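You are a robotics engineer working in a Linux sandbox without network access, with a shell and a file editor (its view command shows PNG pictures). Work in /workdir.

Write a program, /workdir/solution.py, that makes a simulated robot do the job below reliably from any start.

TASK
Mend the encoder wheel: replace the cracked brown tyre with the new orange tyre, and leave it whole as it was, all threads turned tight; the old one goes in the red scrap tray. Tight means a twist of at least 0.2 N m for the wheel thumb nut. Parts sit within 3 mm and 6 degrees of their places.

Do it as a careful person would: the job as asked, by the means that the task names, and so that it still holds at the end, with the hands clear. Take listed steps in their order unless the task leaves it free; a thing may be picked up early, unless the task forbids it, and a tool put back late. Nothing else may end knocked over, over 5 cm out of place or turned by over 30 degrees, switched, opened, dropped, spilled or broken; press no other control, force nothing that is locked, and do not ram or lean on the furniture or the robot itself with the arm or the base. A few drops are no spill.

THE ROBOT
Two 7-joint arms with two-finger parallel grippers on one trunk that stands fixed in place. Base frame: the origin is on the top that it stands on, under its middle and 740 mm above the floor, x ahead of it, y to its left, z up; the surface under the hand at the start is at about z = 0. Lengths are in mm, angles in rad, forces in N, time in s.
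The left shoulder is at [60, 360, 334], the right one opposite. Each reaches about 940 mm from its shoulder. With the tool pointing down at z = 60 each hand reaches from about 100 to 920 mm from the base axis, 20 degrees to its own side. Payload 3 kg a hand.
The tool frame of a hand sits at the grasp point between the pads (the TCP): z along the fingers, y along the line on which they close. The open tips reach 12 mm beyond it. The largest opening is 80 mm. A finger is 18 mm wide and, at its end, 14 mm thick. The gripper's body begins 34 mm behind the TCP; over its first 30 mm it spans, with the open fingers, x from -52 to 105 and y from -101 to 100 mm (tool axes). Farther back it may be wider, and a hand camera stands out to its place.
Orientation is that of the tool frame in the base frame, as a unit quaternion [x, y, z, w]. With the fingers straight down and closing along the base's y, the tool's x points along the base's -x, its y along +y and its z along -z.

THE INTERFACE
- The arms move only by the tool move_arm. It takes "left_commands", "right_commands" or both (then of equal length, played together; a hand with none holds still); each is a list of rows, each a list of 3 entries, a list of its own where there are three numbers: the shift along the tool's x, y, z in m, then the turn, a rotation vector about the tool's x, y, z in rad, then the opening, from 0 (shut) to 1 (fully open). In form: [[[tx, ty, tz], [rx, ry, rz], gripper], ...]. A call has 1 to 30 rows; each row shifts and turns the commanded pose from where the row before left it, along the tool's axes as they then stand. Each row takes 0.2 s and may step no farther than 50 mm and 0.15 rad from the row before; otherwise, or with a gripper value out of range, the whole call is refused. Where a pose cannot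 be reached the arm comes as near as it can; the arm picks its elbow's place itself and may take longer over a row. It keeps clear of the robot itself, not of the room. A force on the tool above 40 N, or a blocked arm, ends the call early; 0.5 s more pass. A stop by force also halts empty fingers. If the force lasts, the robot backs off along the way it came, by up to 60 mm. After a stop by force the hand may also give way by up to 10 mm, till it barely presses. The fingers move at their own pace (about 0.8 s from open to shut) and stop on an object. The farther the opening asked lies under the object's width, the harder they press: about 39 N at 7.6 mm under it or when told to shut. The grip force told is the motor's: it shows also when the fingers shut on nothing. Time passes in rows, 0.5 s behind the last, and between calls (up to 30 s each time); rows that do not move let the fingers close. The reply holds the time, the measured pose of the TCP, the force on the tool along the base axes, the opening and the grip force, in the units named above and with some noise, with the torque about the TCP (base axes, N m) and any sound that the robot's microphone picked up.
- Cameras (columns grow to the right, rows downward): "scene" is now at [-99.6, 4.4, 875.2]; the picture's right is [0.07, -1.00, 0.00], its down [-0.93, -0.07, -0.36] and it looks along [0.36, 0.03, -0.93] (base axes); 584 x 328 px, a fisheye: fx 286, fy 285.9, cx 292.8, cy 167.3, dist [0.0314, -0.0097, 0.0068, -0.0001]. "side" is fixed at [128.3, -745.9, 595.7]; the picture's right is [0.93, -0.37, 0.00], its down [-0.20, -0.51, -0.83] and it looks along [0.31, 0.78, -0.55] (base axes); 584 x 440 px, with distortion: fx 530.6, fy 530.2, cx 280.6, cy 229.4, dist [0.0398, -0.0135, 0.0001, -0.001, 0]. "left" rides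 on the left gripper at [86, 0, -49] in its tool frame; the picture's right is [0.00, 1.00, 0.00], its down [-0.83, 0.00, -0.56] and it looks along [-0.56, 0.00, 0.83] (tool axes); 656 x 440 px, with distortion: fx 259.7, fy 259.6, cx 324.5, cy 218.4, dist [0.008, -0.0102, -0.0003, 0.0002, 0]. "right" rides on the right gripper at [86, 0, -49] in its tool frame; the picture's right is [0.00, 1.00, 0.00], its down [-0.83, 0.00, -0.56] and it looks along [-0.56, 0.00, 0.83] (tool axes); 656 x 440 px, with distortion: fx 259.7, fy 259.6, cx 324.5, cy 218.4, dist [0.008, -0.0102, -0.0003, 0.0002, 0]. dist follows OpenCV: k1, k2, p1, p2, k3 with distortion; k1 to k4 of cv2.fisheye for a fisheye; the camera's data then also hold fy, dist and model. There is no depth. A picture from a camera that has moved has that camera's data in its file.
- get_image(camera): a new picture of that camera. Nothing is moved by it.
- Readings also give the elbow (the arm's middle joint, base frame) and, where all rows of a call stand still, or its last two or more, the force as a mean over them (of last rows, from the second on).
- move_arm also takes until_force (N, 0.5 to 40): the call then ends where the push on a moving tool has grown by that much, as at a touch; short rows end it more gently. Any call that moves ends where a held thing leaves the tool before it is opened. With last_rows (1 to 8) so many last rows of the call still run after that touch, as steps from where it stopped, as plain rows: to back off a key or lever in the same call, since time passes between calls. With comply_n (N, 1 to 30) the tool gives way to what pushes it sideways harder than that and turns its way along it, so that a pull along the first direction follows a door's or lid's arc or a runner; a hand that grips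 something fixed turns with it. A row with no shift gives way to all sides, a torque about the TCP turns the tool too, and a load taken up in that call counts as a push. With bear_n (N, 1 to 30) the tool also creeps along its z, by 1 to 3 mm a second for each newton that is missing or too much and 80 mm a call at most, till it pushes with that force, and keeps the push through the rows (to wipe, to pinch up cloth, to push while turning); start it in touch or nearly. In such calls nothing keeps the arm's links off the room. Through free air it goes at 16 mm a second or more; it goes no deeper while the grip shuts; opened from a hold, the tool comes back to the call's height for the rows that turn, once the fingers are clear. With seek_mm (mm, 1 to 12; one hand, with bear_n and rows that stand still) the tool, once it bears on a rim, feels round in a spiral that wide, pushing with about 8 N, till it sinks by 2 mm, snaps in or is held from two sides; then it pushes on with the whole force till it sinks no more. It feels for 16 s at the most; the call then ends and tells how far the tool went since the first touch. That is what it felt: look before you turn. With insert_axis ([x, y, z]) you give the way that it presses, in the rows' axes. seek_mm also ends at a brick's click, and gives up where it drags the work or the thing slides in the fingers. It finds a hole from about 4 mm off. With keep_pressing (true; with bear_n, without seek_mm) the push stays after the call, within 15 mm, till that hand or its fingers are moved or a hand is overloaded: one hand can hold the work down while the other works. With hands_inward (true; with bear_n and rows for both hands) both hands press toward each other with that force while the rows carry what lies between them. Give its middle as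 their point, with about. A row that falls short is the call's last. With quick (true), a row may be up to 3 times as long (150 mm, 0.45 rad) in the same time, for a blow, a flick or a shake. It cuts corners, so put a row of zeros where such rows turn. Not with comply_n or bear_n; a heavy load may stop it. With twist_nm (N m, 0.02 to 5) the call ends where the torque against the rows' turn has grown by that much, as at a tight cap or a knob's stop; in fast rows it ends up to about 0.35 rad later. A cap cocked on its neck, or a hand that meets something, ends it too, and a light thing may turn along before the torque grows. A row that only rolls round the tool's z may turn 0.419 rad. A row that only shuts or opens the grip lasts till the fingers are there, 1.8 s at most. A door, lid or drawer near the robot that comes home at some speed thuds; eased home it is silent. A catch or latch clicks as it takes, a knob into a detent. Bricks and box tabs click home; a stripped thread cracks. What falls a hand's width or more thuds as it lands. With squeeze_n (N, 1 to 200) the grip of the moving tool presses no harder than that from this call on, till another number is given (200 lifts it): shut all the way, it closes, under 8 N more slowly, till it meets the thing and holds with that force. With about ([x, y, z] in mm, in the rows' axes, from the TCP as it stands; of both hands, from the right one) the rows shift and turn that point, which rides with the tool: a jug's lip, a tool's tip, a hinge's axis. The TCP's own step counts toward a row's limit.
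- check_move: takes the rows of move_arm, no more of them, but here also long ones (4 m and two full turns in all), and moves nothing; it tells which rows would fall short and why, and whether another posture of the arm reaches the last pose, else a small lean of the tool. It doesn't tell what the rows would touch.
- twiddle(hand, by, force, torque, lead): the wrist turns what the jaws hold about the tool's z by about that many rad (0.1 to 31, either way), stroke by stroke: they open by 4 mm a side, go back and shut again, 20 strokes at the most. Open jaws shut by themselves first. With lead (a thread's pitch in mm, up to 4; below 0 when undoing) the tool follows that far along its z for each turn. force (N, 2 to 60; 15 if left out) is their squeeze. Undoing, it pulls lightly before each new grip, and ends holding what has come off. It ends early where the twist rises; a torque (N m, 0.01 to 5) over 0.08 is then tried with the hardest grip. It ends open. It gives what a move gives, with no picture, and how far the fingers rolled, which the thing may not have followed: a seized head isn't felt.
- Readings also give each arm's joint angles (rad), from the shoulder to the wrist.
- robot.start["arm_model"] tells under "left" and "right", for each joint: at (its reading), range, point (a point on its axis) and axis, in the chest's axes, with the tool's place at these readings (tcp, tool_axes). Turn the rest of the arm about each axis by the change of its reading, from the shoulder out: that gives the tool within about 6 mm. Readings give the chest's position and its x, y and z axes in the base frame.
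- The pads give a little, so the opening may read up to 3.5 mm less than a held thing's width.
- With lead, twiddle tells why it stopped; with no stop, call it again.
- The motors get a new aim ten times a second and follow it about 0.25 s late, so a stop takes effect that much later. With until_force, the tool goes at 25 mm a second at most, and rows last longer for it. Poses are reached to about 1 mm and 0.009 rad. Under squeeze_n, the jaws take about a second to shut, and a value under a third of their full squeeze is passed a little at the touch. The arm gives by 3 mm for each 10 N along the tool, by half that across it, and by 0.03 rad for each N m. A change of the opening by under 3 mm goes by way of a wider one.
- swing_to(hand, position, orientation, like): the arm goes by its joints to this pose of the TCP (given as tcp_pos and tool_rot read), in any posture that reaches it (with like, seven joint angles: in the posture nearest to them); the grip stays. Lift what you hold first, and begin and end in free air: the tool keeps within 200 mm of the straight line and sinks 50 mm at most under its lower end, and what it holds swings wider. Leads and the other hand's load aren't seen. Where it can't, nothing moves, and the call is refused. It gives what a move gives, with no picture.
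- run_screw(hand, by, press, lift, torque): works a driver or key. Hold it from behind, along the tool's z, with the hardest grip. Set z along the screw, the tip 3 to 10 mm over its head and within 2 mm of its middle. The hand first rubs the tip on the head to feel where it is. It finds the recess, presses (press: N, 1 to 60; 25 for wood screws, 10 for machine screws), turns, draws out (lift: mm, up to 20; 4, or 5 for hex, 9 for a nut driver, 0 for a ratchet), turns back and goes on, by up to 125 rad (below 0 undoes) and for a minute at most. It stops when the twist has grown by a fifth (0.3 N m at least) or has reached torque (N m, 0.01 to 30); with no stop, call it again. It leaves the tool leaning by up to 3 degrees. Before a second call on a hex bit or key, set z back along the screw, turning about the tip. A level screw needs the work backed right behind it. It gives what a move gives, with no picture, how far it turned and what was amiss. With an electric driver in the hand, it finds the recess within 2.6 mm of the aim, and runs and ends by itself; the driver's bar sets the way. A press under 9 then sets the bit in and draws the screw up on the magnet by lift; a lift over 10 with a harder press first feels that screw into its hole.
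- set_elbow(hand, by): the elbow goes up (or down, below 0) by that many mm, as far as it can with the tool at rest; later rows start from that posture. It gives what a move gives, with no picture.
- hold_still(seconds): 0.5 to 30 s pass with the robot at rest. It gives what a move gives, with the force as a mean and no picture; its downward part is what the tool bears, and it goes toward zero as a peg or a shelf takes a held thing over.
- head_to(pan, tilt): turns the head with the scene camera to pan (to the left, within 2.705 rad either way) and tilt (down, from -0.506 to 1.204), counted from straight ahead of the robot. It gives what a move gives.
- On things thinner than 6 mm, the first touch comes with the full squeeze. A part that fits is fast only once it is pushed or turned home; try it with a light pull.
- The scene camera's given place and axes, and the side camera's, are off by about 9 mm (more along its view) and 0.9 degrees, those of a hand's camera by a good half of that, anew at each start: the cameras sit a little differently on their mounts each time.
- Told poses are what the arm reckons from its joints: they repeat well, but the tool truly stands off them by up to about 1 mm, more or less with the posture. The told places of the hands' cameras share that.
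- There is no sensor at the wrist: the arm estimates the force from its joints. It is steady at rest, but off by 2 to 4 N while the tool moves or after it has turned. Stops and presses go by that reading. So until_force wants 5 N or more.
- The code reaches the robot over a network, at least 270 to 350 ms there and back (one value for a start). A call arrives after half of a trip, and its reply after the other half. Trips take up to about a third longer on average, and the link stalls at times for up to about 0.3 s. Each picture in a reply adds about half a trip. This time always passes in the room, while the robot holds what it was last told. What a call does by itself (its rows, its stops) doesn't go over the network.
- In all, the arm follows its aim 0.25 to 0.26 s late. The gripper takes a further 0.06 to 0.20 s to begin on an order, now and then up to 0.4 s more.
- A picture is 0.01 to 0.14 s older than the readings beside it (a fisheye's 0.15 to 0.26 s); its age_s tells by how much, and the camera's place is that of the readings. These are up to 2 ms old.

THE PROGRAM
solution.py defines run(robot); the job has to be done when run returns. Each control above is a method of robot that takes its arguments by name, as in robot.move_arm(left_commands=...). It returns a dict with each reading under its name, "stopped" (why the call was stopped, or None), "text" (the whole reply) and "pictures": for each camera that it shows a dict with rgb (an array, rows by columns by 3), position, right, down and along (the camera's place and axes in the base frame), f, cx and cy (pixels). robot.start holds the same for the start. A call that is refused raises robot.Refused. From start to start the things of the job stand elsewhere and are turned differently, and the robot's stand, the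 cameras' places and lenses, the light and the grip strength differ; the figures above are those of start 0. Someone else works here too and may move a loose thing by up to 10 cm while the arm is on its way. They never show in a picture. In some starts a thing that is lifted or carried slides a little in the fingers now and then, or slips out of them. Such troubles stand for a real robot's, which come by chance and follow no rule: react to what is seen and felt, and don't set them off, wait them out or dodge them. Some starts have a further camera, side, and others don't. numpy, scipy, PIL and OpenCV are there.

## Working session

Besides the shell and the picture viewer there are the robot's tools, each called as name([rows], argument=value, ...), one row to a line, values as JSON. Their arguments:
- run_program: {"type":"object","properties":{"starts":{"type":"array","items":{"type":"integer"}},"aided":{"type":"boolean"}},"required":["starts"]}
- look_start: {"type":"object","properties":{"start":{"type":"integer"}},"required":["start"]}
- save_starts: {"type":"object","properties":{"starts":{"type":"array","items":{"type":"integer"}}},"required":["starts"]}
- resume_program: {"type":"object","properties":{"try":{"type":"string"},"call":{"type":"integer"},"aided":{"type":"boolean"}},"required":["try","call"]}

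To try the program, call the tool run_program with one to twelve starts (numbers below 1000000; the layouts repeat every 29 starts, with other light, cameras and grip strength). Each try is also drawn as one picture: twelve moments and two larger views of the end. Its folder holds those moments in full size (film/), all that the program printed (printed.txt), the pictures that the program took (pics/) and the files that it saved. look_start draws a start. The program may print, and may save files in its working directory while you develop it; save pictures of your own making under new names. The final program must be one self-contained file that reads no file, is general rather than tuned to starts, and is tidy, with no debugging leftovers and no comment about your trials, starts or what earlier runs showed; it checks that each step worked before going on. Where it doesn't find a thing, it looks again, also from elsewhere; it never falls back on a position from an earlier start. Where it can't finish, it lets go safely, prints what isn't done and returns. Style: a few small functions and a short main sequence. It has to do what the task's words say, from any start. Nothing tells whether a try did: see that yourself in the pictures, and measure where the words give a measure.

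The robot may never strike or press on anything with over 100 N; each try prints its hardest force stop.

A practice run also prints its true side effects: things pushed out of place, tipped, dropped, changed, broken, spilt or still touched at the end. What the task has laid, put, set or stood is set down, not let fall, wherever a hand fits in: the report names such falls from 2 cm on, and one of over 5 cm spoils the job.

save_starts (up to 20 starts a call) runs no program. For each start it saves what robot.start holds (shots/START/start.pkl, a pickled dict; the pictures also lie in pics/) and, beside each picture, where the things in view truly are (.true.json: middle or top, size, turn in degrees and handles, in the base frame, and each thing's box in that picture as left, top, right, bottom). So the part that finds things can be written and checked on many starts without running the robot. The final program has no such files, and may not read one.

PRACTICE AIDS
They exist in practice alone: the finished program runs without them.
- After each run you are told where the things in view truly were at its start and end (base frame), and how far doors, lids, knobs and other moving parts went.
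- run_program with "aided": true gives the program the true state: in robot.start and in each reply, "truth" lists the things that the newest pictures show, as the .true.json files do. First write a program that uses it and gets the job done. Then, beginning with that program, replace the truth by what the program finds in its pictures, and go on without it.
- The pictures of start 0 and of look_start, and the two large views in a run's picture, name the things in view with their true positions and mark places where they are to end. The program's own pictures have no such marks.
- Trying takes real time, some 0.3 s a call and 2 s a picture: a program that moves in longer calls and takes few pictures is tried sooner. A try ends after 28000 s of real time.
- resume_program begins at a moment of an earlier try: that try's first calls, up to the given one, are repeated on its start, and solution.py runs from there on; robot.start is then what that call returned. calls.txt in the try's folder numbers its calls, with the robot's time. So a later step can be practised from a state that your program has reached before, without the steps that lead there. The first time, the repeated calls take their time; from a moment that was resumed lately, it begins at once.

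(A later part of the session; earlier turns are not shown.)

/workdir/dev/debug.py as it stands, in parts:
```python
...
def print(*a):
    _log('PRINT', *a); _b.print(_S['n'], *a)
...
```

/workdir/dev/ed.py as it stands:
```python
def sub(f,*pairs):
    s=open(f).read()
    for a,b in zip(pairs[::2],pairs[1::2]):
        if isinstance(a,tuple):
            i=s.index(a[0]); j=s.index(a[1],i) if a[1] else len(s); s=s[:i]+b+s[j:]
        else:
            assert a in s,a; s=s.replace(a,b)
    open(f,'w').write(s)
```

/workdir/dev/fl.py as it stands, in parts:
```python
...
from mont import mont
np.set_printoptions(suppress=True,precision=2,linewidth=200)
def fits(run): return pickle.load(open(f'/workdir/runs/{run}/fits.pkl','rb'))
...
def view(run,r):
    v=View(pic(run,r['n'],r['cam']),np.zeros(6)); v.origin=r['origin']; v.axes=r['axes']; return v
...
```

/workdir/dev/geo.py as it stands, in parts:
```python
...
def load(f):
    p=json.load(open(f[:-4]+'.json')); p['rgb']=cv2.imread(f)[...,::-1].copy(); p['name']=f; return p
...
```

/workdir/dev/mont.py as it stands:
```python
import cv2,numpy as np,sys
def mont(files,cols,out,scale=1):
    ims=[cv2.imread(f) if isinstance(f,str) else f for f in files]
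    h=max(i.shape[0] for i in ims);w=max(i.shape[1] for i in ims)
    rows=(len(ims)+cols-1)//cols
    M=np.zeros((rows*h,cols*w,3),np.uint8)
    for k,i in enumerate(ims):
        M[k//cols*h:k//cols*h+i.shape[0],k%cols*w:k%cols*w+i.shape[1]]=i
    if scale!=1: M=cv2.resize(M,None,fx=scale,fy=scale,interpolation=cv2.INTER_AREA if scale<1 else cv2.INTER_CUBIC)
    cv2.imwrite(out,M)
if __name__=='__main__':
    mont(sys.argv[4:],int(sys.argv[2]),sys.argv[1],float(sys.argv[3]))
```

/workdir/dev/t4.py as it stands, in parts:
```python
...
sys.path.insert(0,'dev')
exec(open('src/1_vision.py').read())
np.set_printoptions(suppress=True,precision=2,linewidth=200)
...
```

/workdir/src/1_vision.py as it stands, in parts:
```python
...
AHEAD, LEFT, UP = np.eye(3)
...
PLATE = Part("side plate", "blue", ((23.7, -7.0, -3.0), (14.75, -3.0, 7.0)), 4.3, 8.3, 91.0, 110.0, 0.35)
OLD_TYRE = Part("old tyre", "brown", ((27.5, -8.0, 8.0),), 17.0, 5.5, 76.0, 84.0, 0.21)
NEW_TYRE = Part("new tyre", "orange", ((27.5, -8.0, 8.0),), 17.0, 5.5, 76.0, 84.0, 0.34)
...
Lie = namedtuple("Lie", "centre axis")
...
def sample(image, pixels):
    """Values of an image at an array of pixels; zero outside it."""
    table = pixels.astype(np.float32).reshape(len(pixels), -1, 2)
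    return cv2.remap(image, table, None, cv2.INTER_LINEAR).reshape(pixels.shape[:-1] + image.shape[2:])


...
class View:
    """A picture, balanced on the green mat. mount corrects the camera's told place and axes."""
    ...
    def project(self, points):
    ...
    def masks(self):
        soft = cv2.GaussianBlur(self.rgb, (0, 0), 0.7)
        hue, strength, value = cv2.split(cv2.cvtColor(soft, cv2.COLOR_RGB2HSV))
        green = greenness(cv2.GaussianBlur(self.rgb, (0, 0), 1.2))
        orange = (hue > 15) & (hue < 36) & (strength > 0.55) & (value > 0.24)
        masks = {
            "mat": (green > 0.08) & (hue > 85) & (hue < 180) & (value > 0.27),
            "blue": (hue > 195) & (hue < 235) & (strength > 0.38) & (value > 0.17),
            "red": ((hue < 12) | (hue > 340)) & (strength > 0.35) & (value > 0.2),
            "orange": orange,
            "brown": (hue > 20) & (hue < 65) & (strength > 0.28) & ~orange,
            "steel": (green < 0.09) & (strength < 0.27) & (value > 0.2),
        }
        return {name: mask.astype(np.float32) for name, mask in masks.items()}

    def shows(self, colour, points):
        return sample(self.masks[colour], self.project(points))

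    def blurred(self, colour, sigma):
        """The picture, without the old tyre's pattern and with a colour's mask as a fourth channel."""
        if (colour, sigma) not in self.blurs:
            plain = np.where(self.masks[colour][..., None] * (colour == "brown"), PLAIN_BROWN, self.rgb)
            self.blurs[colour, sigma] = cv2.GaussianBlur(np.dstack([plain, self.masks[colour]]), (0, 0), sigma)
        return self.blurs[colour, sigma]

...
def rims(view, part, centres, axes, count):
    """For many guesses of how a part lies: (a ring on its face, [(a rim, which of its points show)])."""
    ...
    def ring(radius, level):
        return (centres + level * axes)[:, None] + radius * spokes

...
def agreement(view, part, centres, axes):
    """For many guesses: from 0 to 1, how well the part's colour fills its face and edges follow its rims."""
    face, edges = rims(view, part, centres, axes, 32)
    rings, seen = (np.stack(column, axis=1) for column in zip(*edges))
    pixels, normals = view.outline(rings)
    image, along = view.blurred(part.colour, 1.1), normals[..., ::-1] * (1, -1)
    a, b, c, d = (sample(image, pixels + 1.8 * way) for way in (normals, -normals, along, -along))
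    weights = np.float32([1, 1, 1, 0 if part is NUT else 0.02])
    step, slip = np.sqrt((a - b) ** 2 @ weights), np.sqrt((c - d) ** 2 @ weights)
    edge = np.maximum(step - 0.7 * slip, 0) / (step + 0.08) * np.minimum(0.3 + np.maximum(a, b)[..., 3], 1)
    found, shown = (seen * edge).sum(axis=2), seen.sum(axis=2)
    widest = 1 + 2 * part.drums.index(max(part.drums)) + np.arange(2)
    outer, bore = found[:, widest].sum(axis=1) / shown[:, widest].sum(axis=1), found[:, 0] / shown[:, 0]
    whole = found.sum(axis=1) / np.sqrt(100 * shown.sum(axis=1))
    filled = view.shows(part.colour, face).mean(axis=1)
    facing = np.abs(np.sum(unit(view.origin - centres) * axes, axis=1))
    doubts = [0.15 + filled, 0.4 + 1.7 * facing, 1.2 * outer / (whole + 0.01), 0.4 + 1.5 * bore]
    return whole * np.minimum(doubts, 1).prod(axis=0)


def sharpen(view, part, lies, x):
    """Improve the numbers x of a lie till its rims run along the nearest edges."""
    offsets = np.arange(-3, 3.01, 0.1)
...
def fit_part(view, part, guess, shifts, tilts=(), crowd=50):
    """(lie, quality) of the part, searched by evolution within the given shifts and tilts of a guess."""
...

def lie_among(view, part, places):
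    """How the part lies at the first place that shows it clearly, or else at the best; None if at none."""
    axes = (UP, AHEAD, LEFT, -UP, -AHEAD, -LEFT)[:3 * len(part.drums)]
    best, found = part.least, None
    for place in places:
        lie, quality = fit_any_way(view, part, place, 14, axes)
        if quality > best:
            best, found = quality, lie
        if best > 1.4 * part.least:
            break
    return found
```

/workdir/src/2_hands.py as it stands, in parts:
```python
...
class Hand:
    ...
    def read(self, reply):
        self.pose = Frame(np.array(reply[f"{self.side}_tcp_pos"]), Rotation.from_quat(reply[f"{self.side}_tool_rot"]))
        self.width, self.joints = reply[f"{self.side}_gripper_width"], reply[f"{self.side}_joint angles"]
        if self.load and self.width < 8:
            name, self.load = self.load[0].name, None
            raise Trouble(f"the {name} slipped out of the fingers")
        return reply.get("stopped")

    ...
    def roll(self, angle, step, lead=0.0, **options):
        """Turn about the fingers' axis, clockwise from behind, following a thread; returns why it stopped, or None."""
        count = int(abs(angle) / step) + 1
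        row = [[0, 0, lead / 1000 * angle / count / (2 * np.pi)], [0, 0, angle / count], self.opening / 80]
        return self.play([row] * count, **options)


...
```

```bash
cd /workdir && ls shots/5000 shots/5000/pics; head -c 700 shots/5000/pics/000_scene.true.json; echo; cat dev/geo.py | head -30; for f in dev/b?.py; do echo "== $f"; head -25 $f | cut -c1-200; done; nproc
```

```text
shots/5000:
pics
start.pkl

shots/5000/pics:
000_left.json
000_left.png
000_left.true.json
000_right.json
000_right.png
000_right.true.json
000_scene.json
000_scene.png
000_scene.true.json
000_side.json
000_side.png
000_side.true.json
{"time_s": 0.0, "things": [{"name": "new orange tyre", "centre": [313.0, -77.0, 8.0], "size": [56.0, 56.0, 16.0], "yaw": 122.0, "tilt": 0, "foot_top_z": [0.0, 16.0], "box": [326, 142, 342, 160]}, {"name": "blue side plate", "centre": [220.0, 0.0, 91.0], "size": [48.0, 48.0, 14.0], "yaw": -90.0, "tilt": 0, "foot_top_z": [84.0, 98.0], "box": [300, 157, 317, 172]}, {"name": "wheel thumb nut", "centre": [220.0, 0.0, 105.0], "size": [27.0, 27.0, 15.0], "yaw": -90.0, "tilt": 0, "foot_top_z": [98.0, 113.0], "box": [304, 157, 314, 167]}, {"name": "cracked brown tyre", "centre": [220.0, 0.0, 76.0], "size": [56.0, 56.0, 16.0], "yaw": -90.0, "tilt": 0, "foot_top_z": [68.0, 84.0], "box": [299, 157, 318,
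import glob,json,sys,pickle
import numpy as np, cv2
from scipy.spatial.transform import Rotation as Rot
from scipy.optimize import least_squares
from scipy import ndimage as ndi
def load(f):
    p=json.load(open(f[:-4]+'.json')); p['rgb']=cv2.imread(f)[...,::-1].copy(); p['name']=f; return p
def proj(p,X,m=np.zeros(6)):
    R=np.array([p['right'],p['down'],p['along']]).T
    c=np.array(p['position'])+R@m[:3]; R=R@Rot.from_rotvec(m[3:6]).as_matrix()
    q=(X-c)@R; x=q[:,0]/q[:,2]; y=q[:,1]/q[:,2]; k1,k2,p1,p2,k3=p['dist']; r=x*x+y*y
    s=1+k1*r+k2*r*r
    f=1+(m[6] if len(m)>6 else 0)
    return np.c_[f*p['f']*(x*s+2*p1*x*y+p2*(r+2*x*x))+p['cx'],f*p['fy']*(y*s+p1*(r+2*y*y)+2*p2*x*y)+p['cy']]
if __name__=='__main__':
    fs=[f for r in ('004','008') for f in sorted(glob.glob(f'runs/{r}*/pics/*_right.png')) if '/000_' not in f]
    P=[load(f) for f in fs]
    W=np.array([270,-50,0.])
    def bolts(a,b,z): return W+np.array([[sx*a,sy*b,z] for sx in(-1,1) for sy in(-1,1)])
    x=np.r_[np.zeros(6),38,63,10]
    for tol in (16,6,3):
        obs=[]
        for i,p in enumerate(P):
            g=p['rgb'].min(2).astype(float)
            uv=proj(p,bolts(*x[6:9]),x[:6])
            for j,(u,v) in enumerate(uv):
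                if not(30<u<626 and 30<v<410): continue
                u0,v0=int(u)-28,int(v)-28; w=g[v0:v0+57,u0:u0+57]
                lo=np.percentile(w,20); hi=np.percentile(w[14:43,14:43],97)
                lab,n=ndi.label(ndi.binary_fill_holes(w>lo+0.35*(hi-lo)))
== dev/b1.py
# flat vs flipped vs free qualities
exec(open('/workdir/dev/fl.py').read().split("if __name__")[0])
from collections import defaultdict
from multiprocessing import Pool
cv2.setNumThreads(1)
if 'K' in os.environ: K[:]=eval(os.environ['K'])
def cases(run,cap=1):
    seen=defaultdict(int); ns=set()
    for r in fits(run)['fits']:
        t=r['truth']
        if not t or (r['n'],r['part']) in ns or 'nut_gap' in r['who'] or 'find_nut' in r['who']: continue
        ns.add((r['n'],r['part']))
        c=np.array(t['centre'],float); d=np.linalg.norm(c-r['origin'])
        if np.linalg.norm(c-r['guess'][0])>40 or c[2]>300: continue
        kind='hand' if 'in_hand' in r['who'] else ('wheel' if c[2]>60 else 'mat')+('far' if d>165 else '')
        way='up' if t['tilt']<4 else 'down' if t['tilt']>176 else 'tilt'
        seen[r['part'],kind,way]+=1
        if seen[r['part'],kind,way]<=(cap if way=='up' else 2*cap): yield r,c,kind,way
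def one(run):
    out=[]
    for r,c,kind,way in cases(run):
        v=view(run,r); P=PARTS[r['part']]; g=c+[3,-3,2]; S=12*np.eye(3); t0=time.time()
        f=[fit_part(v,P,Lie(g,a),S) for a in (UP,-UP)[:len(P.drums)]]
        fr=max([fit_part(v,P,Lie(g,a),S,0.7*np.linalg.svd(a[None])[2][1:]) for a in (UP, AHEAD, LEFT, -UP, -AHEAD, -LEFT)[:3*len(P.drums)]],key=lambda x:x[1])
        if way=='down': f=f[::-1]
== dev/b2.py
# false candidates
exec(open('/workdir/dev/fl.py').read().split("if __name__")[0])
from collections import defaultdict
from multiprocessing import Pool
cv2.setNumThreads(1)
def one(run):
    out=[]; F=fits(run)['fits']; last={}; poses=[]
    for r in F:
        if r['truth'] and r['part'] not in last: last[r['part']]=np.array(r['truth']['centre'],float)
    for r in F:
        if r['truth']: last[r['part']]=np.array(r['truth']['centre'],float)
        key=np.r_[r['origin'],60*r['axes'][:,0]]
        if not 170<r['origin'][2]<350 or any(np.linalg.norm(key-k)<130 for k in poses) or 'in_hand' in r['who']: continue
        poses.append(key); v=view(run,r)
        for P in PARTS.values():
            for c in sightings(v,P,grid(v.origin*FLAT+12*UP,280,280,CELL))[:5]:
                if P.name in last and np.linalg.norm(v.project(last[P.name])-v.project(c))<45: continue
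                if sum(o[0]==P.name for o in out)>=8 and r['n']<200: continue
                l,q=fit_any_way(v,P,c,14,(UP, AHEAD, LEFT, -UP, -AHEAD, -LEFT)[:3*len(P.drums)] if os.environ.get('FREE') else ())
                out.append((P.name,q,run,r['n'],l.centre,l.axis,crop(v,P,[l],200,14)))
    return out
if __name__=='__main__':
    with Pool(2) as p: R=sum(p.map(one,[os.path.basename(a) for a in sys.argv[1:]],1),[])
    ims=[]
    for name in PARTS:
== dev/b3.py
# fits at the wheel when the part is not there
exec(open('/workdir/dev/fl.py').read().split("if __name__")[0])
from multiprocessing import Pool
cv2.setNumThreads(1)
def one(run):
    out=[]; D=fits(run); F=D['fits']; W=D['mounts'][0]['wheel']
    on={'thumb nut':1,'side plate':1,'old tyre':1,'new tyre':0}; states=set()
    for r in F:
        if r['truth']: c=np.array(r['truth']['centre'],float); on[r['part']]=int(apart(c,W)<20 and c[2]<125)
        if not 185<r['origin'][2]<215 or apart(r['origin'],W)>120: continue
        st=tuple(on.values())
        if st in states: continue
        states.add(st); v=view(run,r)
        for P in PARTS.values():
            if on[P.name]: continue
            for z in (100,P.seat):
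                l,q=fit_any_way(v,P,W+z*UP,14,(UP, AHEAD, LEFT, -UP, -AHEAD, -LEFT)[:3*len(P.drums)])
                out.append((P.name,q,run,r['n'],l.centre,st,crop(v,P,[l],200,14)))
    return out
if __name__=='__main__':
    with Pool(2) as p: R=sum(p.map(one,[os.path.basename(a) for a in sys.argv[1:]],1),[])
    ims=[]
    for name in PARTS:
        g=sorted([r for r in R if r[0]==name],key=lambda r:-r[1])
        print(name,len(g),np.array([r[1] for r in g[:12]]))
== dev/b4.py
# colour balance variants
exec(open('/workdir/dev/fl.py').read().split("if __name__")[0])
from multiprocessing import Pool
cv2.setNumThreads(1)
def variants(rgb,first):
    soft=cv2.GaussianBlur(rgb,(0,0),3); g=greenness(soft)
    A=np.median(soft[g>np.percentile(g,90)-0.04],0)
    e=soft[...,1]-soft[...,::2].max(-1); E=np.median(soft[e>0.7*np.percentile(e,90)],0)
    lit=soft[soft[...,1]>0.2]; gl=greenness(lit); B=np.median(lit[gl>np.percentile(gl,90)-0.04],0)
    return A,E,B,first if first is not None else E
def one(run):
    out=[]; ns=set(); D=fits(run); first={m['cam']:variants(pic(run,m['n'][0])['rgb'].astype(np.float32)/255,None)[1] for m in D['mounts']}
    for r in D['fits']:
        t=r['truth']
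        if not t or (r['n'],r['part']) in ns or 'nut_gap' in r['who'] or 'find_nut' in r['who']: continue
        ns.add((r['n'],r['part'])); c=np.array(t['centre'],float)
        if np.linalg.norm(c-r['guess'][0])>20 or c[2]>300 or 4<t['tilt']<176: continue
        kind=('hand' if 'in_hand' in r['who'] else 'wheel' if c[2]>60 else 'mat')+('-low' if r['origin'][2]<130 else '')
        if not kind.endswith('low') and len(ns)%3: continue
        P=PARTS[r['part']]; qs=[]; rgb=pic(run,r['n'])['rgb'].astype(np.float32)/255
        for m in variants(rgb,first[r['cam']]):
            v=view(run,r); v.rgb=rgb*MAT_COLOUR/m
            qs.append(fit_part(v,P,Lie(c,UP if t['tilt']<90 else -UP),5*np.eye(3),crowd=20)[1])
        out.append(((P.name,kind),run,r['n'],qs))
    return out
2
```

```bash
cd /workdir && cat > dev/c1.py <<'E'
# colour statistics over the saved starts
exec(open('/workdir/dev/fl.py').read().split("if __name__")[0])
from collections import defaultdict
S=defaultdict(list)
for d in sorted(glob.glob('/workdir/shots/*')):
    st=pickle.load(open(d+'/start.pkl','rb'))
    for cam,p in st['pictures'].items():
        if cam=='side': continue
        v=View(p,np.zeros(6)); hsv=cv2.cvtColor(cv2.GaussianBlur(v.rgb,(0,0),0.7),cv2.COLOR_RGB2HSV)
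        for t in json.load(open(f'{d}/pics/000_{cam}.true.json'))['things']:
            if t['name'] not in ('new orange tyre','red scrap tray','blue side plate'): continue
            l,tp,r,b=[max(int(x),0) for x in t['box']]; x=hsv[tp:b,l:r].reshape(-1,3).copy()
            if len(x)<100: continue
            if 'blue' in t['name']: k=(x[:,1]>0.3)&(abs(x[:,0]-215)<35)
            else:
                x[:,0]=(x[:,0]+180)%360-180; k=(x[:,1]>0.3)&(abs(x[:,0]-10)<45)
            if k.mean()<0.3: continue
            x=x[k]
            if 'tray' not in t['name']: x=x[x[:,1]>=np.percentile(x[:,1],40)]
            S[t['name'],cam=='scene'].append((*np.median(x,0),int(d.split('/')[-1])))
for k,a in sorted(S.items()):
    a=np.array(a); print(k,len(a))
    for i,n in enumerate('HSV'): print('   ',n,np.percentile(a[:,i],[0,3,10,50,90,97,100]),a[a[:,i].argmin(),3],a[a[:,i].argmax(),3])
E
python3 dev/c1.py
```

```text
Traceback (most recent call last):
  File "/workdir/dev/c1.py", line 12, in <module>
    l,tp,r,b=[max(int(x),0) for x in t['box']]; x=hsv[tp:b,l:r].reshape(-1,3).copy()
                                     ~^^^^^^^
KeyError: 'box'
```

```bash
cd /workdir && sed -i "s/if t\['name'\] not in/if 'box' not in t or t['name'] not in/" dev/c1.py && python3 dev/c1.py
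```

```text
('blue side plate', False) 4
    H [210.54 210.57 210.66 211.23 211.54 211.55 211.56] 5045.0 28.0
    S [0.75 0.76 0.78 0.85 0.88 0.88 0.89] 5018.0 5016.0
    V [0.3  0.31 0.32 0.37 0.44 0.46 0.46] 5016.0 5018.0
('blue side plate', True) 89
    H [210.3  210.54 211.27 212.04 212.93 213.41 214.33] 5032.0 5014.0
    S [0.55 0.57 0.59 0.64 0.69 0.71 0.76] 26.0 5013.0
    V [0.39 0.39 0.42 0.47 0.52 0.56 0.61] 5027.0 6.0
('new orange tyre', False) 11
    H [25.06 25.34 26.   26.3  26.95 27.51 27.76] 8.0 2.0
    S [0.71 0.72 0.74 0.78 0.83 0.86 0.87] 8.0 12.0
    V [0.42 0.44 0.47 0.61 0.71 0.73 0.74] 2.0 28.0
('new orange tyre', True) 89
    H [24.84 26.16 26.52 27.75 28.63 28.89 29.16] 5001.0 9.0
    S [0.59 0.61 0.63 0.67 0.71 0.75 0.76] 5040.0 12.0
    V [0.45 0.47 0.5  0.55 0.59 0.62 0.63] 5034.0 23.0
('red scrap tray', False) 33
    H [ 2.95  3.87  4.47  5.93  9.86 13.76 21.16] 16.0 5006.0
    S [0.49 0.54 0.57 0.63 0.71 0.74 0.86] 5006.0 5016.0
    V [0.23 0.25 0.37 0.49 0.53 0.54 0.56] 5006.0 12.0
('red scrap tray', True) 79
    H [2.58 3.48 4.42 6.07 7.62 8.29 8.74] 5001.0 9.0
    S [0.54 0.55 0.57 0.61 0.67 0.69 0.71] 18.0 5047.0
    V [0.43 0.44 0.46 0.48 0.51 0.52 0.54] 5047.0 10.0
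```

```bash
cd /workdir && cat > dev/c2.py <<'E'
# tyre face statistics
exec(open('/workdir/dev/fl.py').read().split("if __name__")[0])
from collections import defaultdict
from multiprocessing import Pool
cv2.setNumThreads(1)
def cases(run):
    F=[r for r in fits(run)['fits'] if 'tyre' in r['part']]; by=defaultdict(list)
    for r in F: by[r['n'],r['part']].append(r)
    cnt=defaultdict(int)
    for (n,p),rs in by.items():
        r=max(rs,key=lambda r:r['q']*(1 if r['lie'][1][2]==1 else 0.8)); t=r['truth']; c=r['lie'][0]
        if t and np.linalg.norm(np.array(t['centre'])-c)>8: continue
        if not t and (r['q']<0.12 or (r['q']<0.3 and not (p=='old tyre' and c[1]<-150 and 250<c[0]<340))): continue
        d=np.linalg.norm(c-r['origin'])
        kind='hand' if 'in_hand' in r['who'] else ('wheel' if c[2]>60 else 'low')+('far' if d>250 else '')
        cnt[p,kind]+=1
        if cnt[p,kind]<=5: yield r,kind
def one(run):
    out=[]
    for r,kind in cases(run):
        v=view(run,r); l=Lie(*r['lie']); hsv=cv2.cvtColor(cv2.GaussianBlur(v.rgb,(0,0),0.7),cv2.COLOR_RGB2HSV)
        face,_=rims(v,OLD_TYRE,l.centre[None],l.axis[None],32); px=v.project(face[0]).round().astype(int)
        if (px<0).any() or (px>=(656,440)).any(): continue
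        out.append((r['part'],kind,run,r['n'],hsv[px[:,1],px[:,0]],r))
    return out
if __name__=='__main__':
    runs=[os.path.basename(os.path.dirname(f)) for f in sorted(glob.glob('/workdir/runs/02*/fits.pkl'))]
    with Pool(2) as p: R=sum(p.map(one,runs,1),[])
    pickle.dump(R,open('/workdir/dev/tyres.pkl','wb'))
    G=defaultdict(list)
    for p,k,run,n,x,_ in R:
        h,s,val=x.T; warm=(h>14)&(h<65)&(s>0.28); o=(h>15)&(h<36)&(s>0.55)&(val>0.24)
        lv=np.log(val+0.03); rough=np.median(np.abs(lv-np.roll(lv,1)))
        G[p,k].append((warm.mean(),o.sum()/max(warm.sum(),1),rough,np.median(val)))
    for k,a in sorted(G.items()):
        a=np.array(a); print(k,len(a))
        for i,n in enumerate(['warm','orange','rough','val']): print('   ',n,np.percentile(a[:,i],[0,3,10,50,90,97,100]).round(3))
E
sed -i 's/precision=2/precision=3/' dev/fl.py; time python3 dev/c2.py
```

```text
('new tyre', 'hand') 125
    warm [0.375 0.585 0.969 1.    1.    1.    1.   ]
    orange [0.    0.283 0.875 1.    1.    1.    1.   ]
    rough [0.025 0.026 0.031 0.042 0.055 0.07  0.12 ]
    val [0.286 0.294 0.31  0.344 0.432 0.61  0.854]
('new tyre', 'low') 144
    warm [1. 1. 1. 1. 1. 1. 1.]
    orange [1. 1. 1. 1. 1. 1. 1.]
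    rough [0.006 0.008 0.009 0.015 0.027 0.035 0.04 ]
    val [0.397 0.475 0.521 0.591 0.875 1.069 1.495]
('new tyre', 'lowfar') 7
    warm [0.469 0.564 0.788 1.    1.    1.    1.   ]
    orange [0.867 0.891 0.947 1.    1.    1.    1.   ]
    rough [0.006 0.006 0.006 0.012 0.035 0.058 0.068]
    val [0.107 0.189 0.38  0.652 0.694 0.695 0.696]
('new tyre', 'wheel') 43
    warm [0.906 0.906 0.906 0.938 0.969 1.    1.   ]
    orange [0.935 0.967 0.967 1.    1.    1.    1.   ]
    rough [0.014 0.015 0.017 0.02  0.03  0.032 0.033]
    val [0.369 0.395 0.432 0.492 0.551 0.578 0.618]
('old tyre', 'hand') 34
    warm [0.938 0.968 0.978 1.    1.    1.    1.   ]
    orange [0.    0.    0.    0.    0.053 0.094 0.125]
    rough [0.164 0.172 0.183 0.231 0.285 0.332 0.339]
    val [0.102 0.107 0.122 0.138 0.165 0.178 0.184]
('old tyre', 'low') 81
    warm [0.938 0.95  1.    1.    1.    1.    1.   ]
    orange [0.    0.    0.031 0.125 0.312 0.394 0.625]
    rough [0.122 0.132 0.149 0.189 0.268 0.342 0.394]
    val [0.17  0.178 0.19  0.216 0.254 0.267 0.298]
('old tyre', 'lowfar') 7
    warm [0.688 0.704 0.744 1.    1.    1.    1.   ]
    orange [0.188 0.188 0.188 0.281 0.519 0.571 0.594]
    rough [0.096 0.099 0.106 0.158 0.199 0.207 0.21 ]
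    val [0.229 0.231 0.234 0.245 0.281 0.282 0.283]
('old tyre', 'wheel') 110
    warm [0.844 0.906 0.906 0.906 0.938 0.938 0.938]
    orange [0.    0.    0.    0.    0.069 0.138 0.207]
    rough [0.108 0.142 0.163 0.212 0.271 0.334 0.37 ]
    val [0.121 0.137 0.149 0.18  0.209 0.22  0.244]
real	0m8.897s
user	0m15.039s
sys	0m0.596s
```

```bash
cd /workdir && cat > dev/c3.py <<'E'
exec(open('/workdir/dev/fl.py').read().split("if __name__")[0])
from collections import defaultdict
from multiprocessing import Pool
cv2.setNumThreads(1)
def one(a):
    p,k,run,n,x,r=a; v=view(run,r); l=Lie(*r['lie'])
    return [fit_part(v,P,l,6*np.eye(3),crowd=20)[1] for P in ((OLD_TYRE,NEW_TYRE) if p=='old tyre' else (NEW_TYRE,OLD_TYRE))]
if __name__=='__main__':
    R=pickle.load(open('/workdir/dev/tyres.pkl','rb')); R=[r for i,r in enumerate(R) if i%2==0 or (r[0]=='old tyre' and r[1]!='wheel') or 'far' in r[1]]
    with Pool(2) as p: Q=p.map(one,R,4)
    G=defaultdict(list)
    for r,q in zip(R,Q): G[r[0],r[1]].append((*q,r[2],r[3]))
    for k,a in sorted(G.items()):
        q=np.array([x[:2] for x in a]); print(k,len(a),'true',np.percentile(q[:,0],[0,3,10,50]),a[q[:,0].argmin()][2:],'other',np.percentile(q[:,1],[50,90,97,100]),a[q[:,1].argmax()][2:])
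E
time python3 dev/c3.py; python3 - <<'E'
import sys; sys.path.insert(0,'dev')
from ed import sub
sub('src/1_vision.py', '''            "brown": (hue > 20) & (hue < 65) & (strength > 0.28) & ~orange,
''', '''            "brown": (hue > 17) & (hue < 65) & (strength > 0.28) & ~(orange & (value > 0.42)),
''', '''    doubts = [0.15 + filled, 0.4 + 1.7 * facing, 1.2 * outer / (whole + 0.01), 0.4 + 1.5 * bore]
    return whole * np.minimum(doubts, 1).prod(axis=0)
''', '''    doubts = [0.15 + filled, 0.4 + 1.7 * facing, 1.2 * outer / (whole + 0.01), 0.4 + 1.5 * bore]
    if part in (OLD_TYRE, NEW_TYRE):
        mottle = view.mottle(face)
        doubts.append((mottle - 0.03 if part is OLD_TYRE else 0.17 - mottle) / 0.08)
    return whole * np.clip(doubts, 0.05, 1).prod(axis=0)
''', '''    def blurred(self, colour, sigma):''', '''    def mottle(self, rings):
        """The usual relative step in brightness from point to point along each ring."""
        light = np.log(sample(self.rgb, self.project(rings))[..., 0] + 0.06)
        return np.median(np.abs(np.diff(light)), axis=-1)

    def blurred(self, colour, sigma):''')
E
time python3 dev/c3.py
```

```text
('new tyre', 'hand') 65 true [0.321 0.336 0.356 0.428] ('024_start18', 248) other [0.052 0.097 0.123 0.148] ('024_start8', 368)
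('new tyre', 'low') 68 true [0.55  0.563 0.574 0.621] ('022_start10', 236) other [0.059 0.074 0.077 0.08 ] ('021_start28', 212)
('new tyre', 'lowfar') 7 true [0.125 0.209 0.407 0.635] ('024_start16', 268) other [0.08  0.131 0.138 0.14 ] ('024_start16', 272)
('new tyre', 'wheel') 22 true [0.409 0.431 0.472 0.546] ('024_start13', 293) other [0.063 0.07  0.074 0.075] ('024_start16', 316)
('old tyre', 'hand') 34 true [0.132 0.145 0.187 0.26 ] ('022_start11', 340) other [0.01  0.021 0.034 0.034] ('025_start112', 186)
('old tyre', 'low') 81 true [0.159 0.187 0.237 0.387] ('024_start12', 219) other [0.04  0.097 0.133 0.287] ('024_start12', 219)
('old tyre', 'lowfar') 7 true [0.152 0.152 0.152 0.162] ('025_start126', 342) other [0.086 0.202 0.244 0.261] ('024_start12', 223)
('old tyre', 'wheel') 57 true [0.362 0.395 0.423 0.464] ('022_start10', 203) other [0.018 0.033 0.046 0.057] ('025_start121', 177)
('new tyre', 'hand') 65 true [0.321 0.336 0.356 0.428] ('024_start18', 248) other [0.089 0.12  0.152 0.24 ] ('024_start8', 341)
('new tyre', 'low') 68 true [0.55  0.563 0.574 0.621] ('022_start10', 236) other [0.098 0.154 0.183 0.226] ('022_start11', 377)
('new tyre', 'lowfar') 7 true [0.125 0.209 0.407 0.635] ('024_start16', 268) other [0.134 0.237 0.237 0.237] ('024_start16', 272)
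('new tyre', 'wheel') 22 true [0.409 0.431 0.472 0.546] ('024_start13', 293) other [0.056 0.074 0.075 0.076] ('021_start28', 352)
('old tyre', 'hand') 34 true [0.155 0.157 0.181 0.262] ('020_start0', 214) other [0.008 0.015 0.017 0.02 ] ('025_start112', 186)
('old tyre', 'low') 81 true [0.251 0.286 0.314 0.405] ('022_start9', 288) other [0.03  0.067 0.104 0.202] ('024_start12', 219)
('old tyre', 'lowfar') 7 true [0.253 0.259 0.272 0.329] ('025_start126', 225) other [0.069 0.182 0.22  0.236] ('024_start12', 223)
('old tyre', 'wheel') 57 true [0.408 0.412 0.427 0.467] ('021_start3', 175) other [0.014 0.022 0.034 0.039] ('021_start3', 169)
real	0m27.206s
user	0m50.412s
sys	0m3.155s

real	0m29.408s
user	0m55.087s
sys	0m2.722s
```

```bash
cd /workdir && cat > dev/c4.py <<'E'
exec(open('/workdir/dev/fl.py').read().split("if __name__")[0])
from collections import defaultdict
R=pickle.load(open('/workdir/dev/tyres.pkl','rb')); G=defaultdict(list); rng=np.random.default_rng(0)
for p,k,run,n,x,r in R:
    v=view(run,r); l=Lie(*r['lie']); c=l.centre+np.r_[[0*UP],rng.uniform(-3,3,(100,3))]
    face,_=rims(v,OLD_TYRE,c,np.tile(l.axis,(101,1)),32)
    light=np.log(sample(cv2.GaussianBlur(v.rgb,(0,0),0.7),v.project(face))[...,0]+0.06)
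    row=[]
    for d in (1,2):
        m=np.median(np.abs(np.diff(light,d)),axis=-1); row+= [m[0],m.max(),m.min()]
    G[p,k].append(row)
for k,a in sorted(G.items()):
    a=np.array(a); print(k)
    for i,n in enumerate(['d1','d1max','d1min','d2','d2max','d2min']): print('   ',n,np.percentile(a[:,i],[0,5,50,95,100]))
E
python3 dev/c4.py
```

```text
('new tyre', 'hand')
    d1 [0.021 0.026 0.039 0.058 0.082]
    d1max [0.044 0.066 0.099 0.176 0.27 ]
    d1min [0.01  0.015 0.027 0.036 0.039]
    d2 [0.018 0.024 0.036 0.082 0.159]
    d2max [0.074 0.083 0.154 0.353 0.595]
    d2min [0.015 0.017 0.024 0.034 0.042]
('new tyre', 'low')
    d1 [0.006 0.007 0.014 0.035 0.047]
    d1max [0.015 0.022 0.037 0.092 0.18 ]
    d1min [0.004 0.005 0.009 0.022 0.027]
    d2 [0.006 0.008 0.017 0.031 0.041]
    d2max [0.018 0.022 0.04  0.117 0.217]
    d2min [0.004 0.005 0.01  0.018 0.031]
('new tyre', 'lowfar')
    d1 [0.004 0.005 0.01  0.018 0.021]
    d1max [0.039 0.041 0.055 0.1   0.117]
    d1min [0.004 0.004 0.008 0.016 0.019]
    d2 [0.007 0.007 0.01  0.063 0.085]
    d2max [0.023 0.025 0.036 0.112 0.132]
    d2min [0.004 0.005 0.008 0.027 0.035]
('new tyre', 'wheel')
    d1 [0.011 0.014 0.02  0.029 0.03 ]
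    d1max [0.028 0.031 0.04  0.059 0.09 ]
    d1min [0.007 0.009 0.014 0.019 0.021]
    d2 [0.012 0.015 0.022 0.031 0.037]
    d2max [0.029 0.033 0.048 0.072 0.139]
    d2min [0.01  0.01  0.013 0.02  0.022]
('old tyre', 'hand')
    d1 [0.153 0.157 0.199 0.222 0.275]
    d1max [0.269 0.305 0.337 0.42  0.439]
    d1min [0.024 0.038 0.092 0.127 0.136]
    d2 [0.185 0.203 0.284 0.398 0.409]
    d2max [0.465 0.484 0.593 0.799 0.927]
    d2min [0.037 0.092 0.15  0.201 0.214]
('old tyre', 'low')
    d1 [0.104 0.124 0.173 0.26  0.338]
    d1max [0.206 0.226 0.271 0.32  0.377]
    d1min [0.056 0.072 0.094 0.114 0.128]
    d2 [0.171 0.179 0.3   0.46  0.534]
    d2max [0.323 0.383 0.482 0.566 0.653]
    d2min [0.079 0.11  0.159 0.216 0.228]
('old tyre', 'lowfar')
    d1 [0.074 0.078 0.12  0.179 0.185]
    d1max [0.175 0.196 0.255 0.299 0.3  ]
    d1min [0.057 0.06  0.087 0.123 0.124]
    d2 [0.125 0.138 0.298 0.326 0.327]
    d2max [0.263 0.271 0.39  0.492 0.499]
    d2min [0.093 0.093 0.163 0.211 0.217]
('old tyre', 'wheel')
    d1 [0.099 0.122 0.187 0.25  0.281]
    d1max [0.232 0.26  0.301 0.378 0.468]
    d1min [0.072 0.081 0.105 0.132 0.139]
    d2 [0.139 0.208 0.289 0.423 0.494]
    d2max [0.405 0.448 0.542 0.661 0.73 ]
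    d2min [0.098 0.12  0.16  0.208 0.233]
```

```bash
cd /workdir && python3 - <<'E'
import sys; sys.path.insert(0,'dev')
from ed import sub
sub('src/1_vision.py', '''    if part in (OLD_TYRE, NEW_TYRE):
        mottle = view.mottle(face)
        doubts.append((mottle - 0.03 if part is OLD_TYRE else 0.17 - mottle) / 0.08)
    return whole * np.clip(doubts, 0.05, 1).prod(axis=0)
''', '''    return whole * np.minimum(doubts, 1).prod(axis=0)
''', ('''    def mottle(self''', '''    def blurred('''), '',
'''def lie_among(view, part, places):''', '''def wrong_tyre(view, part, lie):
    """In shade the tyres are much alike in colour, but the old one's face is mottled and the new one's plain."""
    face, _ = rims(view, part, lie.centre[None], lie.axis[None], 32)
    light = np.log(sample(view.blurred("orange", 0.7), view.project(face))[..., 0] + 0.06)
    plain = np.median(np.abs(np.diff(light, 2))) < 0.1 or view.shows("orange", face).mean() > 0.8
    return part is (OLD_TYRE if plain else NEW_TYRE)


def lie_among(view, part, places):''', '''        if quality > best:
            best, found''', '''        if quality > best and not wrong_tyre(view, part, lie):
            best, found''')
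sub('dev/c3.py','''return [fit_part(v,P,l,6*np.eye(3),crowd=20)[1] for''','''return [(f:=fit_part(v,P,l,6*np.eye(3),crowd=20))[1]*(not wrong_tyre(v,P,f[0])) for''')
E
time python3 dev/c3.py
```

```text
('new tyre', 'hand') 65 true [0.    0.327 0.356 0.428] ('020_start17', 280) other [0.    0.    0.061 0.287] ('024_start8', 341)
('new tyre', 'low') 68 true [0.55  0.563 0.574 0.621] ('022_start10', 236) other [0.   0.   0.   0.25] ('024_start19', 258)
('new tyre', 'lowfar') 7 true [0.125 0.209 0.407 0.635] ('024_start16', 268) other [0. 0. 0. 0.] ('020_start17', 258)
('new tyre', 'wheel') 22 true [0.409 0.431 0.472 0.546] ('024_start13', 293) other [0. 0. 0. 0.] ('020_start14', 265)
('old tyre', 'hand') 34 true [0.155 0.157 0.181 0.262] ('020_start0', 214) other [0. 0. 0. 0.] ('020_start0', 214)
('old tyre', 'low') 81 true [0.251 0.283 0.314 0.405] ('022_start9', 288) other [0. 0. 0. 0.] ('020_start0', 227)
('old tyre', 'lowfar') 7 true [0.253 0.259 0.273 0.329] ('025_start126', 225) other [0. 0. 0. 0.] ('024_start12', 223)
('old tyre', 'wheel') 57 true [0.408 0.412 0.427 0.467] ('021_start3', 175) other [0. 0. 0. 0.] ('020_start0', 174)
real	0m28.332s
user	0m52.331s
sys	0m3.279s
```

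```bash
cd /workdir && sed -i 's/17.0, 5.5, 76.0, 84.0, 0.21)/17.0, 5.5, 76.0, 84.0, 0.23)/' src/1_vision.py && sed -i 's/for P in PARTS.values():/for P in (OLD_TYRE,NEW_TYRE):/; s/out.append((P.name,q,/out.append((P.name,q*(not wrong_tyre(v,P,l)),/; s/sightings(v,P,grid(v.origin\*FLAT+12\*UP,280,280,CELL))/sightings(v,P)/' dev/b2.py dev/b3.py && time python3 dev/b3.py runs/021* runs/020* && time FREE=1 python3 dev/b2.py runs/024_start{12,13,16,19} runs/021_start{2,8}
```

```text
thumb nut 0 []
side plate 0 []
old tyre 88 [0.166 0.161 0.148 0.137 0.129 0.128 0.128 0.122 0.116 0.116 0.109 0.096]
new tyre 94 [0.182 0.108 0.107 0.104 0.093 0.081 0.071 0.057 0.055 0.047 0.045 0.035]
thumb nut 0 []
side plate 0 []
old tyre 57 [0.342 0.334 0.327 0.222 0.151 0.127 0.119 0.    0.    0.    0.    0.   ]
new tyre 11 [0.175 0.14  0.    0.    0.    0.    0.    0.    0.    0.    0.   ]
real	0m40.687s
user	1m15.684s
sys	0m0.267s

real	0m17.426s
user	0m33.378s
sys	0m0.691s
```

View /workdir/dev/a.png

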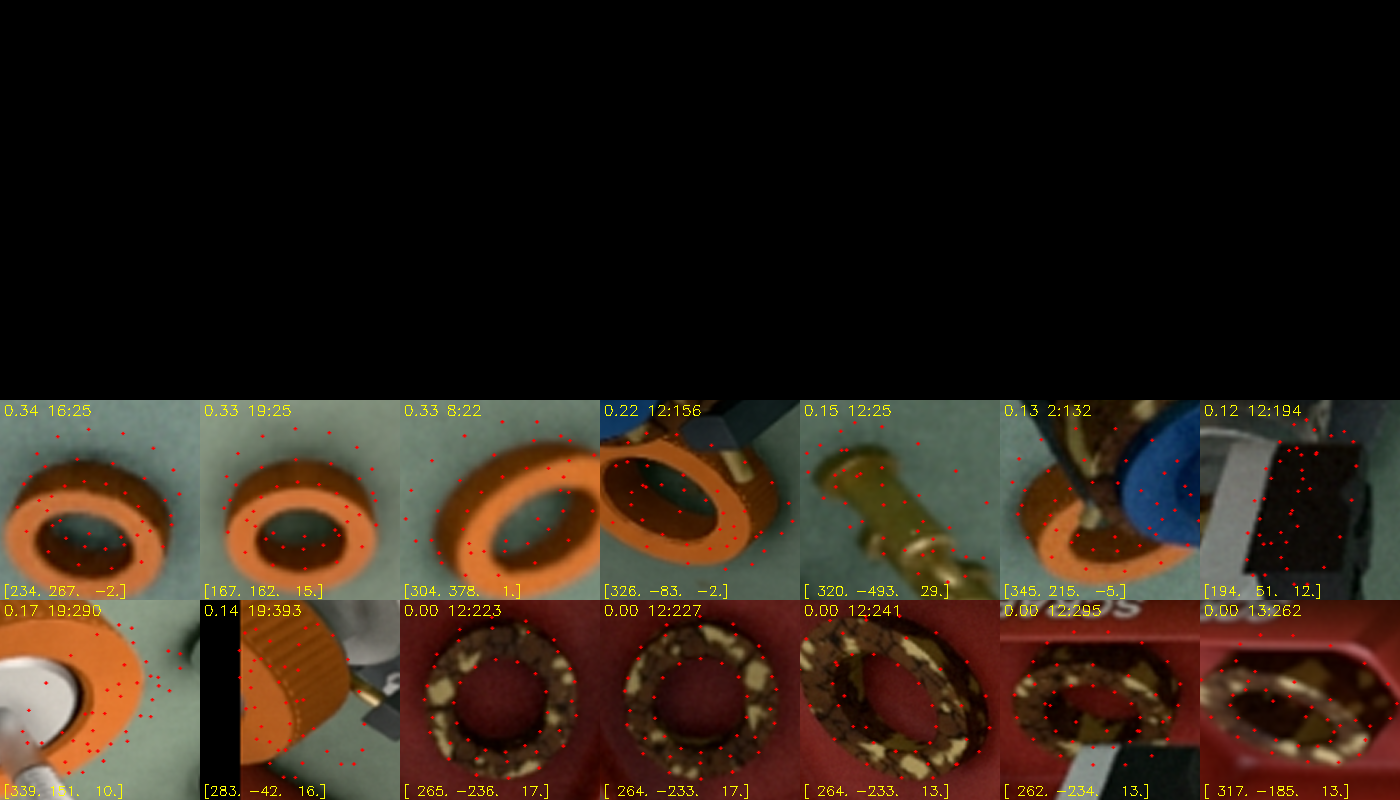

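```bash
cd /workdir && python3 - <<'E'
import sys; sys.path.insert(0,'dev')
from ed import sub
sub('src/1_vision.py', '''        orange = (hue > 15) & (hue < 36) & (strength > 0.55) & (value > 0.24)
''', '', '''"orange": orange,''', '''"orange": (hue > 15) & (hue < 36) & (strength > 0.55) & (value > 0.24),''', ''' & ~(orange & (value > 0.42)),''', ',')
E
python3 dev/c3.py; FREE=1 python3 dev/b2.py runs/024_start{12,13,16,19,15,18} runs/021_start{2,8,3,6}; cp dev/a.png dev/b.png;  python3 dev/b3.py runs/021* runs/020*
```

```text
('new tyre', 'hand') 65 true [0.    0.327 0.356 0.428] ('020_start17', 280) other [0.    0.    0.162 0.289] ('024_start8', 341)
('new tyre', 'low') 68 true [0.55  0.563 0.574 0.621] ('022_start10', 236) other [0. 0. 0. 0.] ('020_start0', 246)
('new tyre', 'lowfar') 7 true [0.125 0.209 0.407 0.635] ('024_start16', 268) other [0. 0. 0. 0.] ('020_start17', 258)
('new tyre', 'wheel') 22 true [0.409 0.431 0.472 0.546] ('024_start13', 293) other [0. 0. 0. 0.] ('020_start14', 265)
('old tyre', 'hand') 34 true [0.151 0.157 0.177 0.262] ('020_start0', 214) other [0. 0. 0. 0.] ('020_start0', 214)
('old tyre', 'low') 81 true [0.251 0.285 0.315 0.405] ('022_start9', 288) other [0. 0. 0. 0.] ('020_start0', 227)
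('old tyre', 'lowfar') 7 true [0.254 0.259 0.272 0.329] ('025_start126', 225) other [0. 0. 0. 0.] ('024_start12', 223)
('old tyre', 'wheel') 57 true [0.408 0.412 0.426 0.467] ('021_start3', 175) other [0. 0. 0. 0.] ('020_start0', 174)
thumb nut 0 []
side plate 0 []
old tyre 100 [0.222 0.207 0.184 0.183 0.164 0.161 0.151 0.15  0.13  0.119 0.113 0.092]
new tyre 17 [0.175 0.158 0.152 0.14  0.128 0.107 0.    0.    0.    0.    0.    0.   ]
thumb nut 0 []
side plate 0 []
old tyre 88 [0.136 0.135 0.128 0.128 0.128 0.126 0.125 0.124 0.123 0.121 0.117 0.114]
new tyre 94 [0.182 0.108 0.107 0.104 0.093 0.081 0.071 0.057 0.055 0.047 0.045 0.035]
```

View /workdir/dev/b.png

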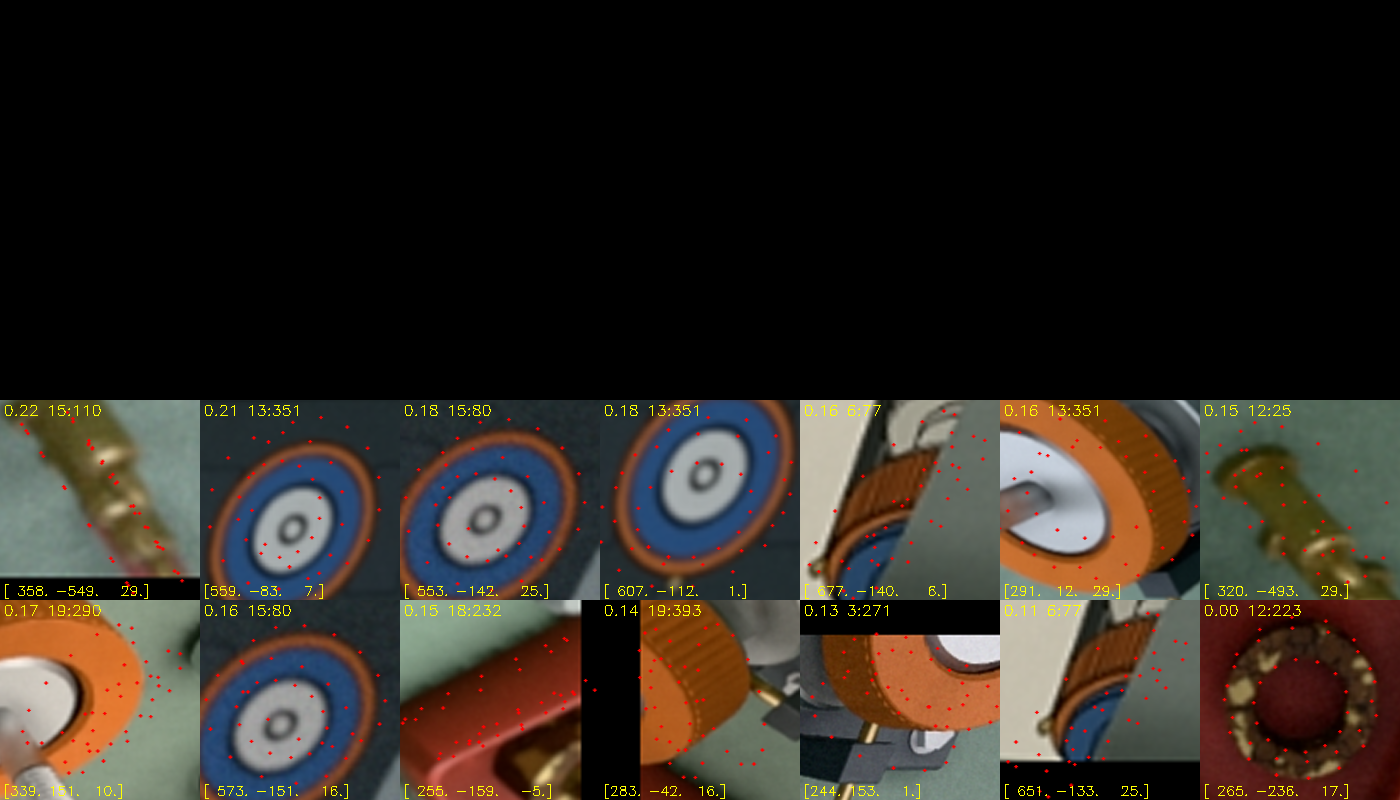

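```bash
cd /workdir && for s in 107 108 109 111 112 120 121 125 126 127; do echo == $s; python3 - $s <<'E'
import sys,re
L=open(f'/workdir/runs/025_start{sys.argv[1]}/log.txt').read().split('>>> screw_on')[-1].split('\n')
out=[];gap=None;py=None;pt=None
for l in L:
    if 'nut_gap' in l: gap=float(re.search(r'\[(.*?)\]',l).group(1).split()[2])-105.5
    m=re.search(r'yaw (\S+) .* g (\S+) F.* Tz (\S+)',l)
    if m and 'move_arm' in l:
        y,g,t=map(float,m.groups())
        if 'twist_nm' in l:
            out.append('gap%.1f g%.0f turn%.2f T%.2f>%.2f%s'%(gap,g,(py-y)%6.283,pt,t,' STOP' if 'stopped' in l else ''))
        py,pt=y,t
print(len(out),' | '.join(out[-4:]))
E
done; grep -h "twist_nm" runs/025_start108/log.txt | tail -2 | cut -c1-420; grep -ih "sound\|heard\|crack" runs/025*/log.txt | cut -c1-10,150-330 | head
```

```text
== 107
15 gap0.1 g43 turn0.54 T0.36>-0.20 STOP | gap-0.1 g43 turn3.80 T-0.04>-0.43 | gap0.0 g43 turn0.20 T-0.17>-0.04 STOP | gap-0.0 g42 turn0.26 T-0.18>-0.16 STOP
== 108
12 gap1.5 g18 turn3.80 T0.02>0.11 | gap0.6 g37 turn3.80 T-0.10>0.26 | gap-0.2 g37 turn0.66 T0.06>-0.21 STOP | gap-0.3 g37 turn0.28 T-0.01>-0.18 STOP
== 109
12 gap1.9 g18 turn3.80 T-0.06>-0.43 | gap1.5 g36 turn3.80 T0.01>-0.20 | gap0.2 g36 turn0.63 T0.20>-0.03 STOP | gap0.3 g36 turn0.23 T-0.12>-0.24 STOP
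== 111
13 gap1.4 g44 turn3.81 T0.03>-0.23 | gap0.6 g44 turn2.32 T0.04>-0.23 STOP | gap0.6 g44 turn0.27 T-0.12>-0.07 STOP | gap0.3 g44 turn0.39 T-0.06>-0.17 STOP
== 112
18 gap1.6 g19 turn3.17 T-0.07>0.56 STOP | gap1.2 g38 turn0.97 T-0.20>0.33 STOP | gap0.6 g38 turn0.29 T-0.04>0.21 STOP | gap0.6 g38 turn0.42 T0.06>0.09 STOP
== 120
13 gap0.7 g44 turn3.80 T0.12>0.21 | gap-0.0 g44 turn1.50 T0.06>-0.13 STOP | gap-0.2 g44 turn0.24 T0.12>-0.14 STOP | gap-0.4 g44 turn0.19 T-0.12>0.07 STOP
== 121
13 gap1.5 g46 turn3.80 T0.04>0.30 | gap0.6 g46 turn2.01 T0.00>-0.02 STOP | gap0.5 g46 turn0.11 T0.09>-0.06 STOP | gap0.3 g46 turn0.22 T-0.01>-0.09 STOP
== 125
13 gap0.8 g44 turn3.68 T0.01>0.18 STOP | gap0.3 g43 turn0.73 T-0.07>0.11 STOP | gap0.0 g43 turn0.41 T0.07>-0.21 STOP | gap0.1 g43 turn0.12 T0.04>0.01 STOP
== 126
30 gap0.6 g45 turn0.76 T0.01>0.33 STOP | gap0.8 g45 turn0.71 T-0.08>0.21 STOP | gap0.3 g45 turn0.62 T0.12>0.06 STOP | gap0.2 g45 turn0.21 T-0.23>0.07 STOP
== 127
13 gap1.1 g50 turn3.81 T-0.09>0.03 | gap0.4 g50 turn2.17 T-0.03>-0.08 STOP | gap0.0 g50 turn0.13 T0.13>-0.15 STOP | gap0.0 g50 turn0.19 T-0.13>-0.15 STOP
353 609 move_arm r 30 {'twist_nm': 0.4} [270.8, 49.8, 112.3] yaw 3.14 [-0.  0.] w 25.6 g 36.8 F [0.9, -1.7, 0.0] Tz -0.21 j [ 0.6  0.2  0.4  2.5 -0.2  0.4 -1.9] stopped in row 6 (right hand): the torque grew by the amount asked; the commanded pose is now the measured one
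359 616 move_arm r 30 {'twist_nm': 0.4} [269.9, 49.8, 111.3] yaw -2.66 [-0. -0.] w 25.6 g 36.8 F [0.3, 0.0, 0.4] Tz -0.18 j [ 0.6  0.2  0.5  2.5 -0.2  0.5 -2.4] stopped in row 3 (right hand): the torque grew by the amount asked; the commanded pose is now the measured one
122 243 mohud stopped in row 7 (right hand): the held thing left the tool; the commanded pose is now the measured one
```

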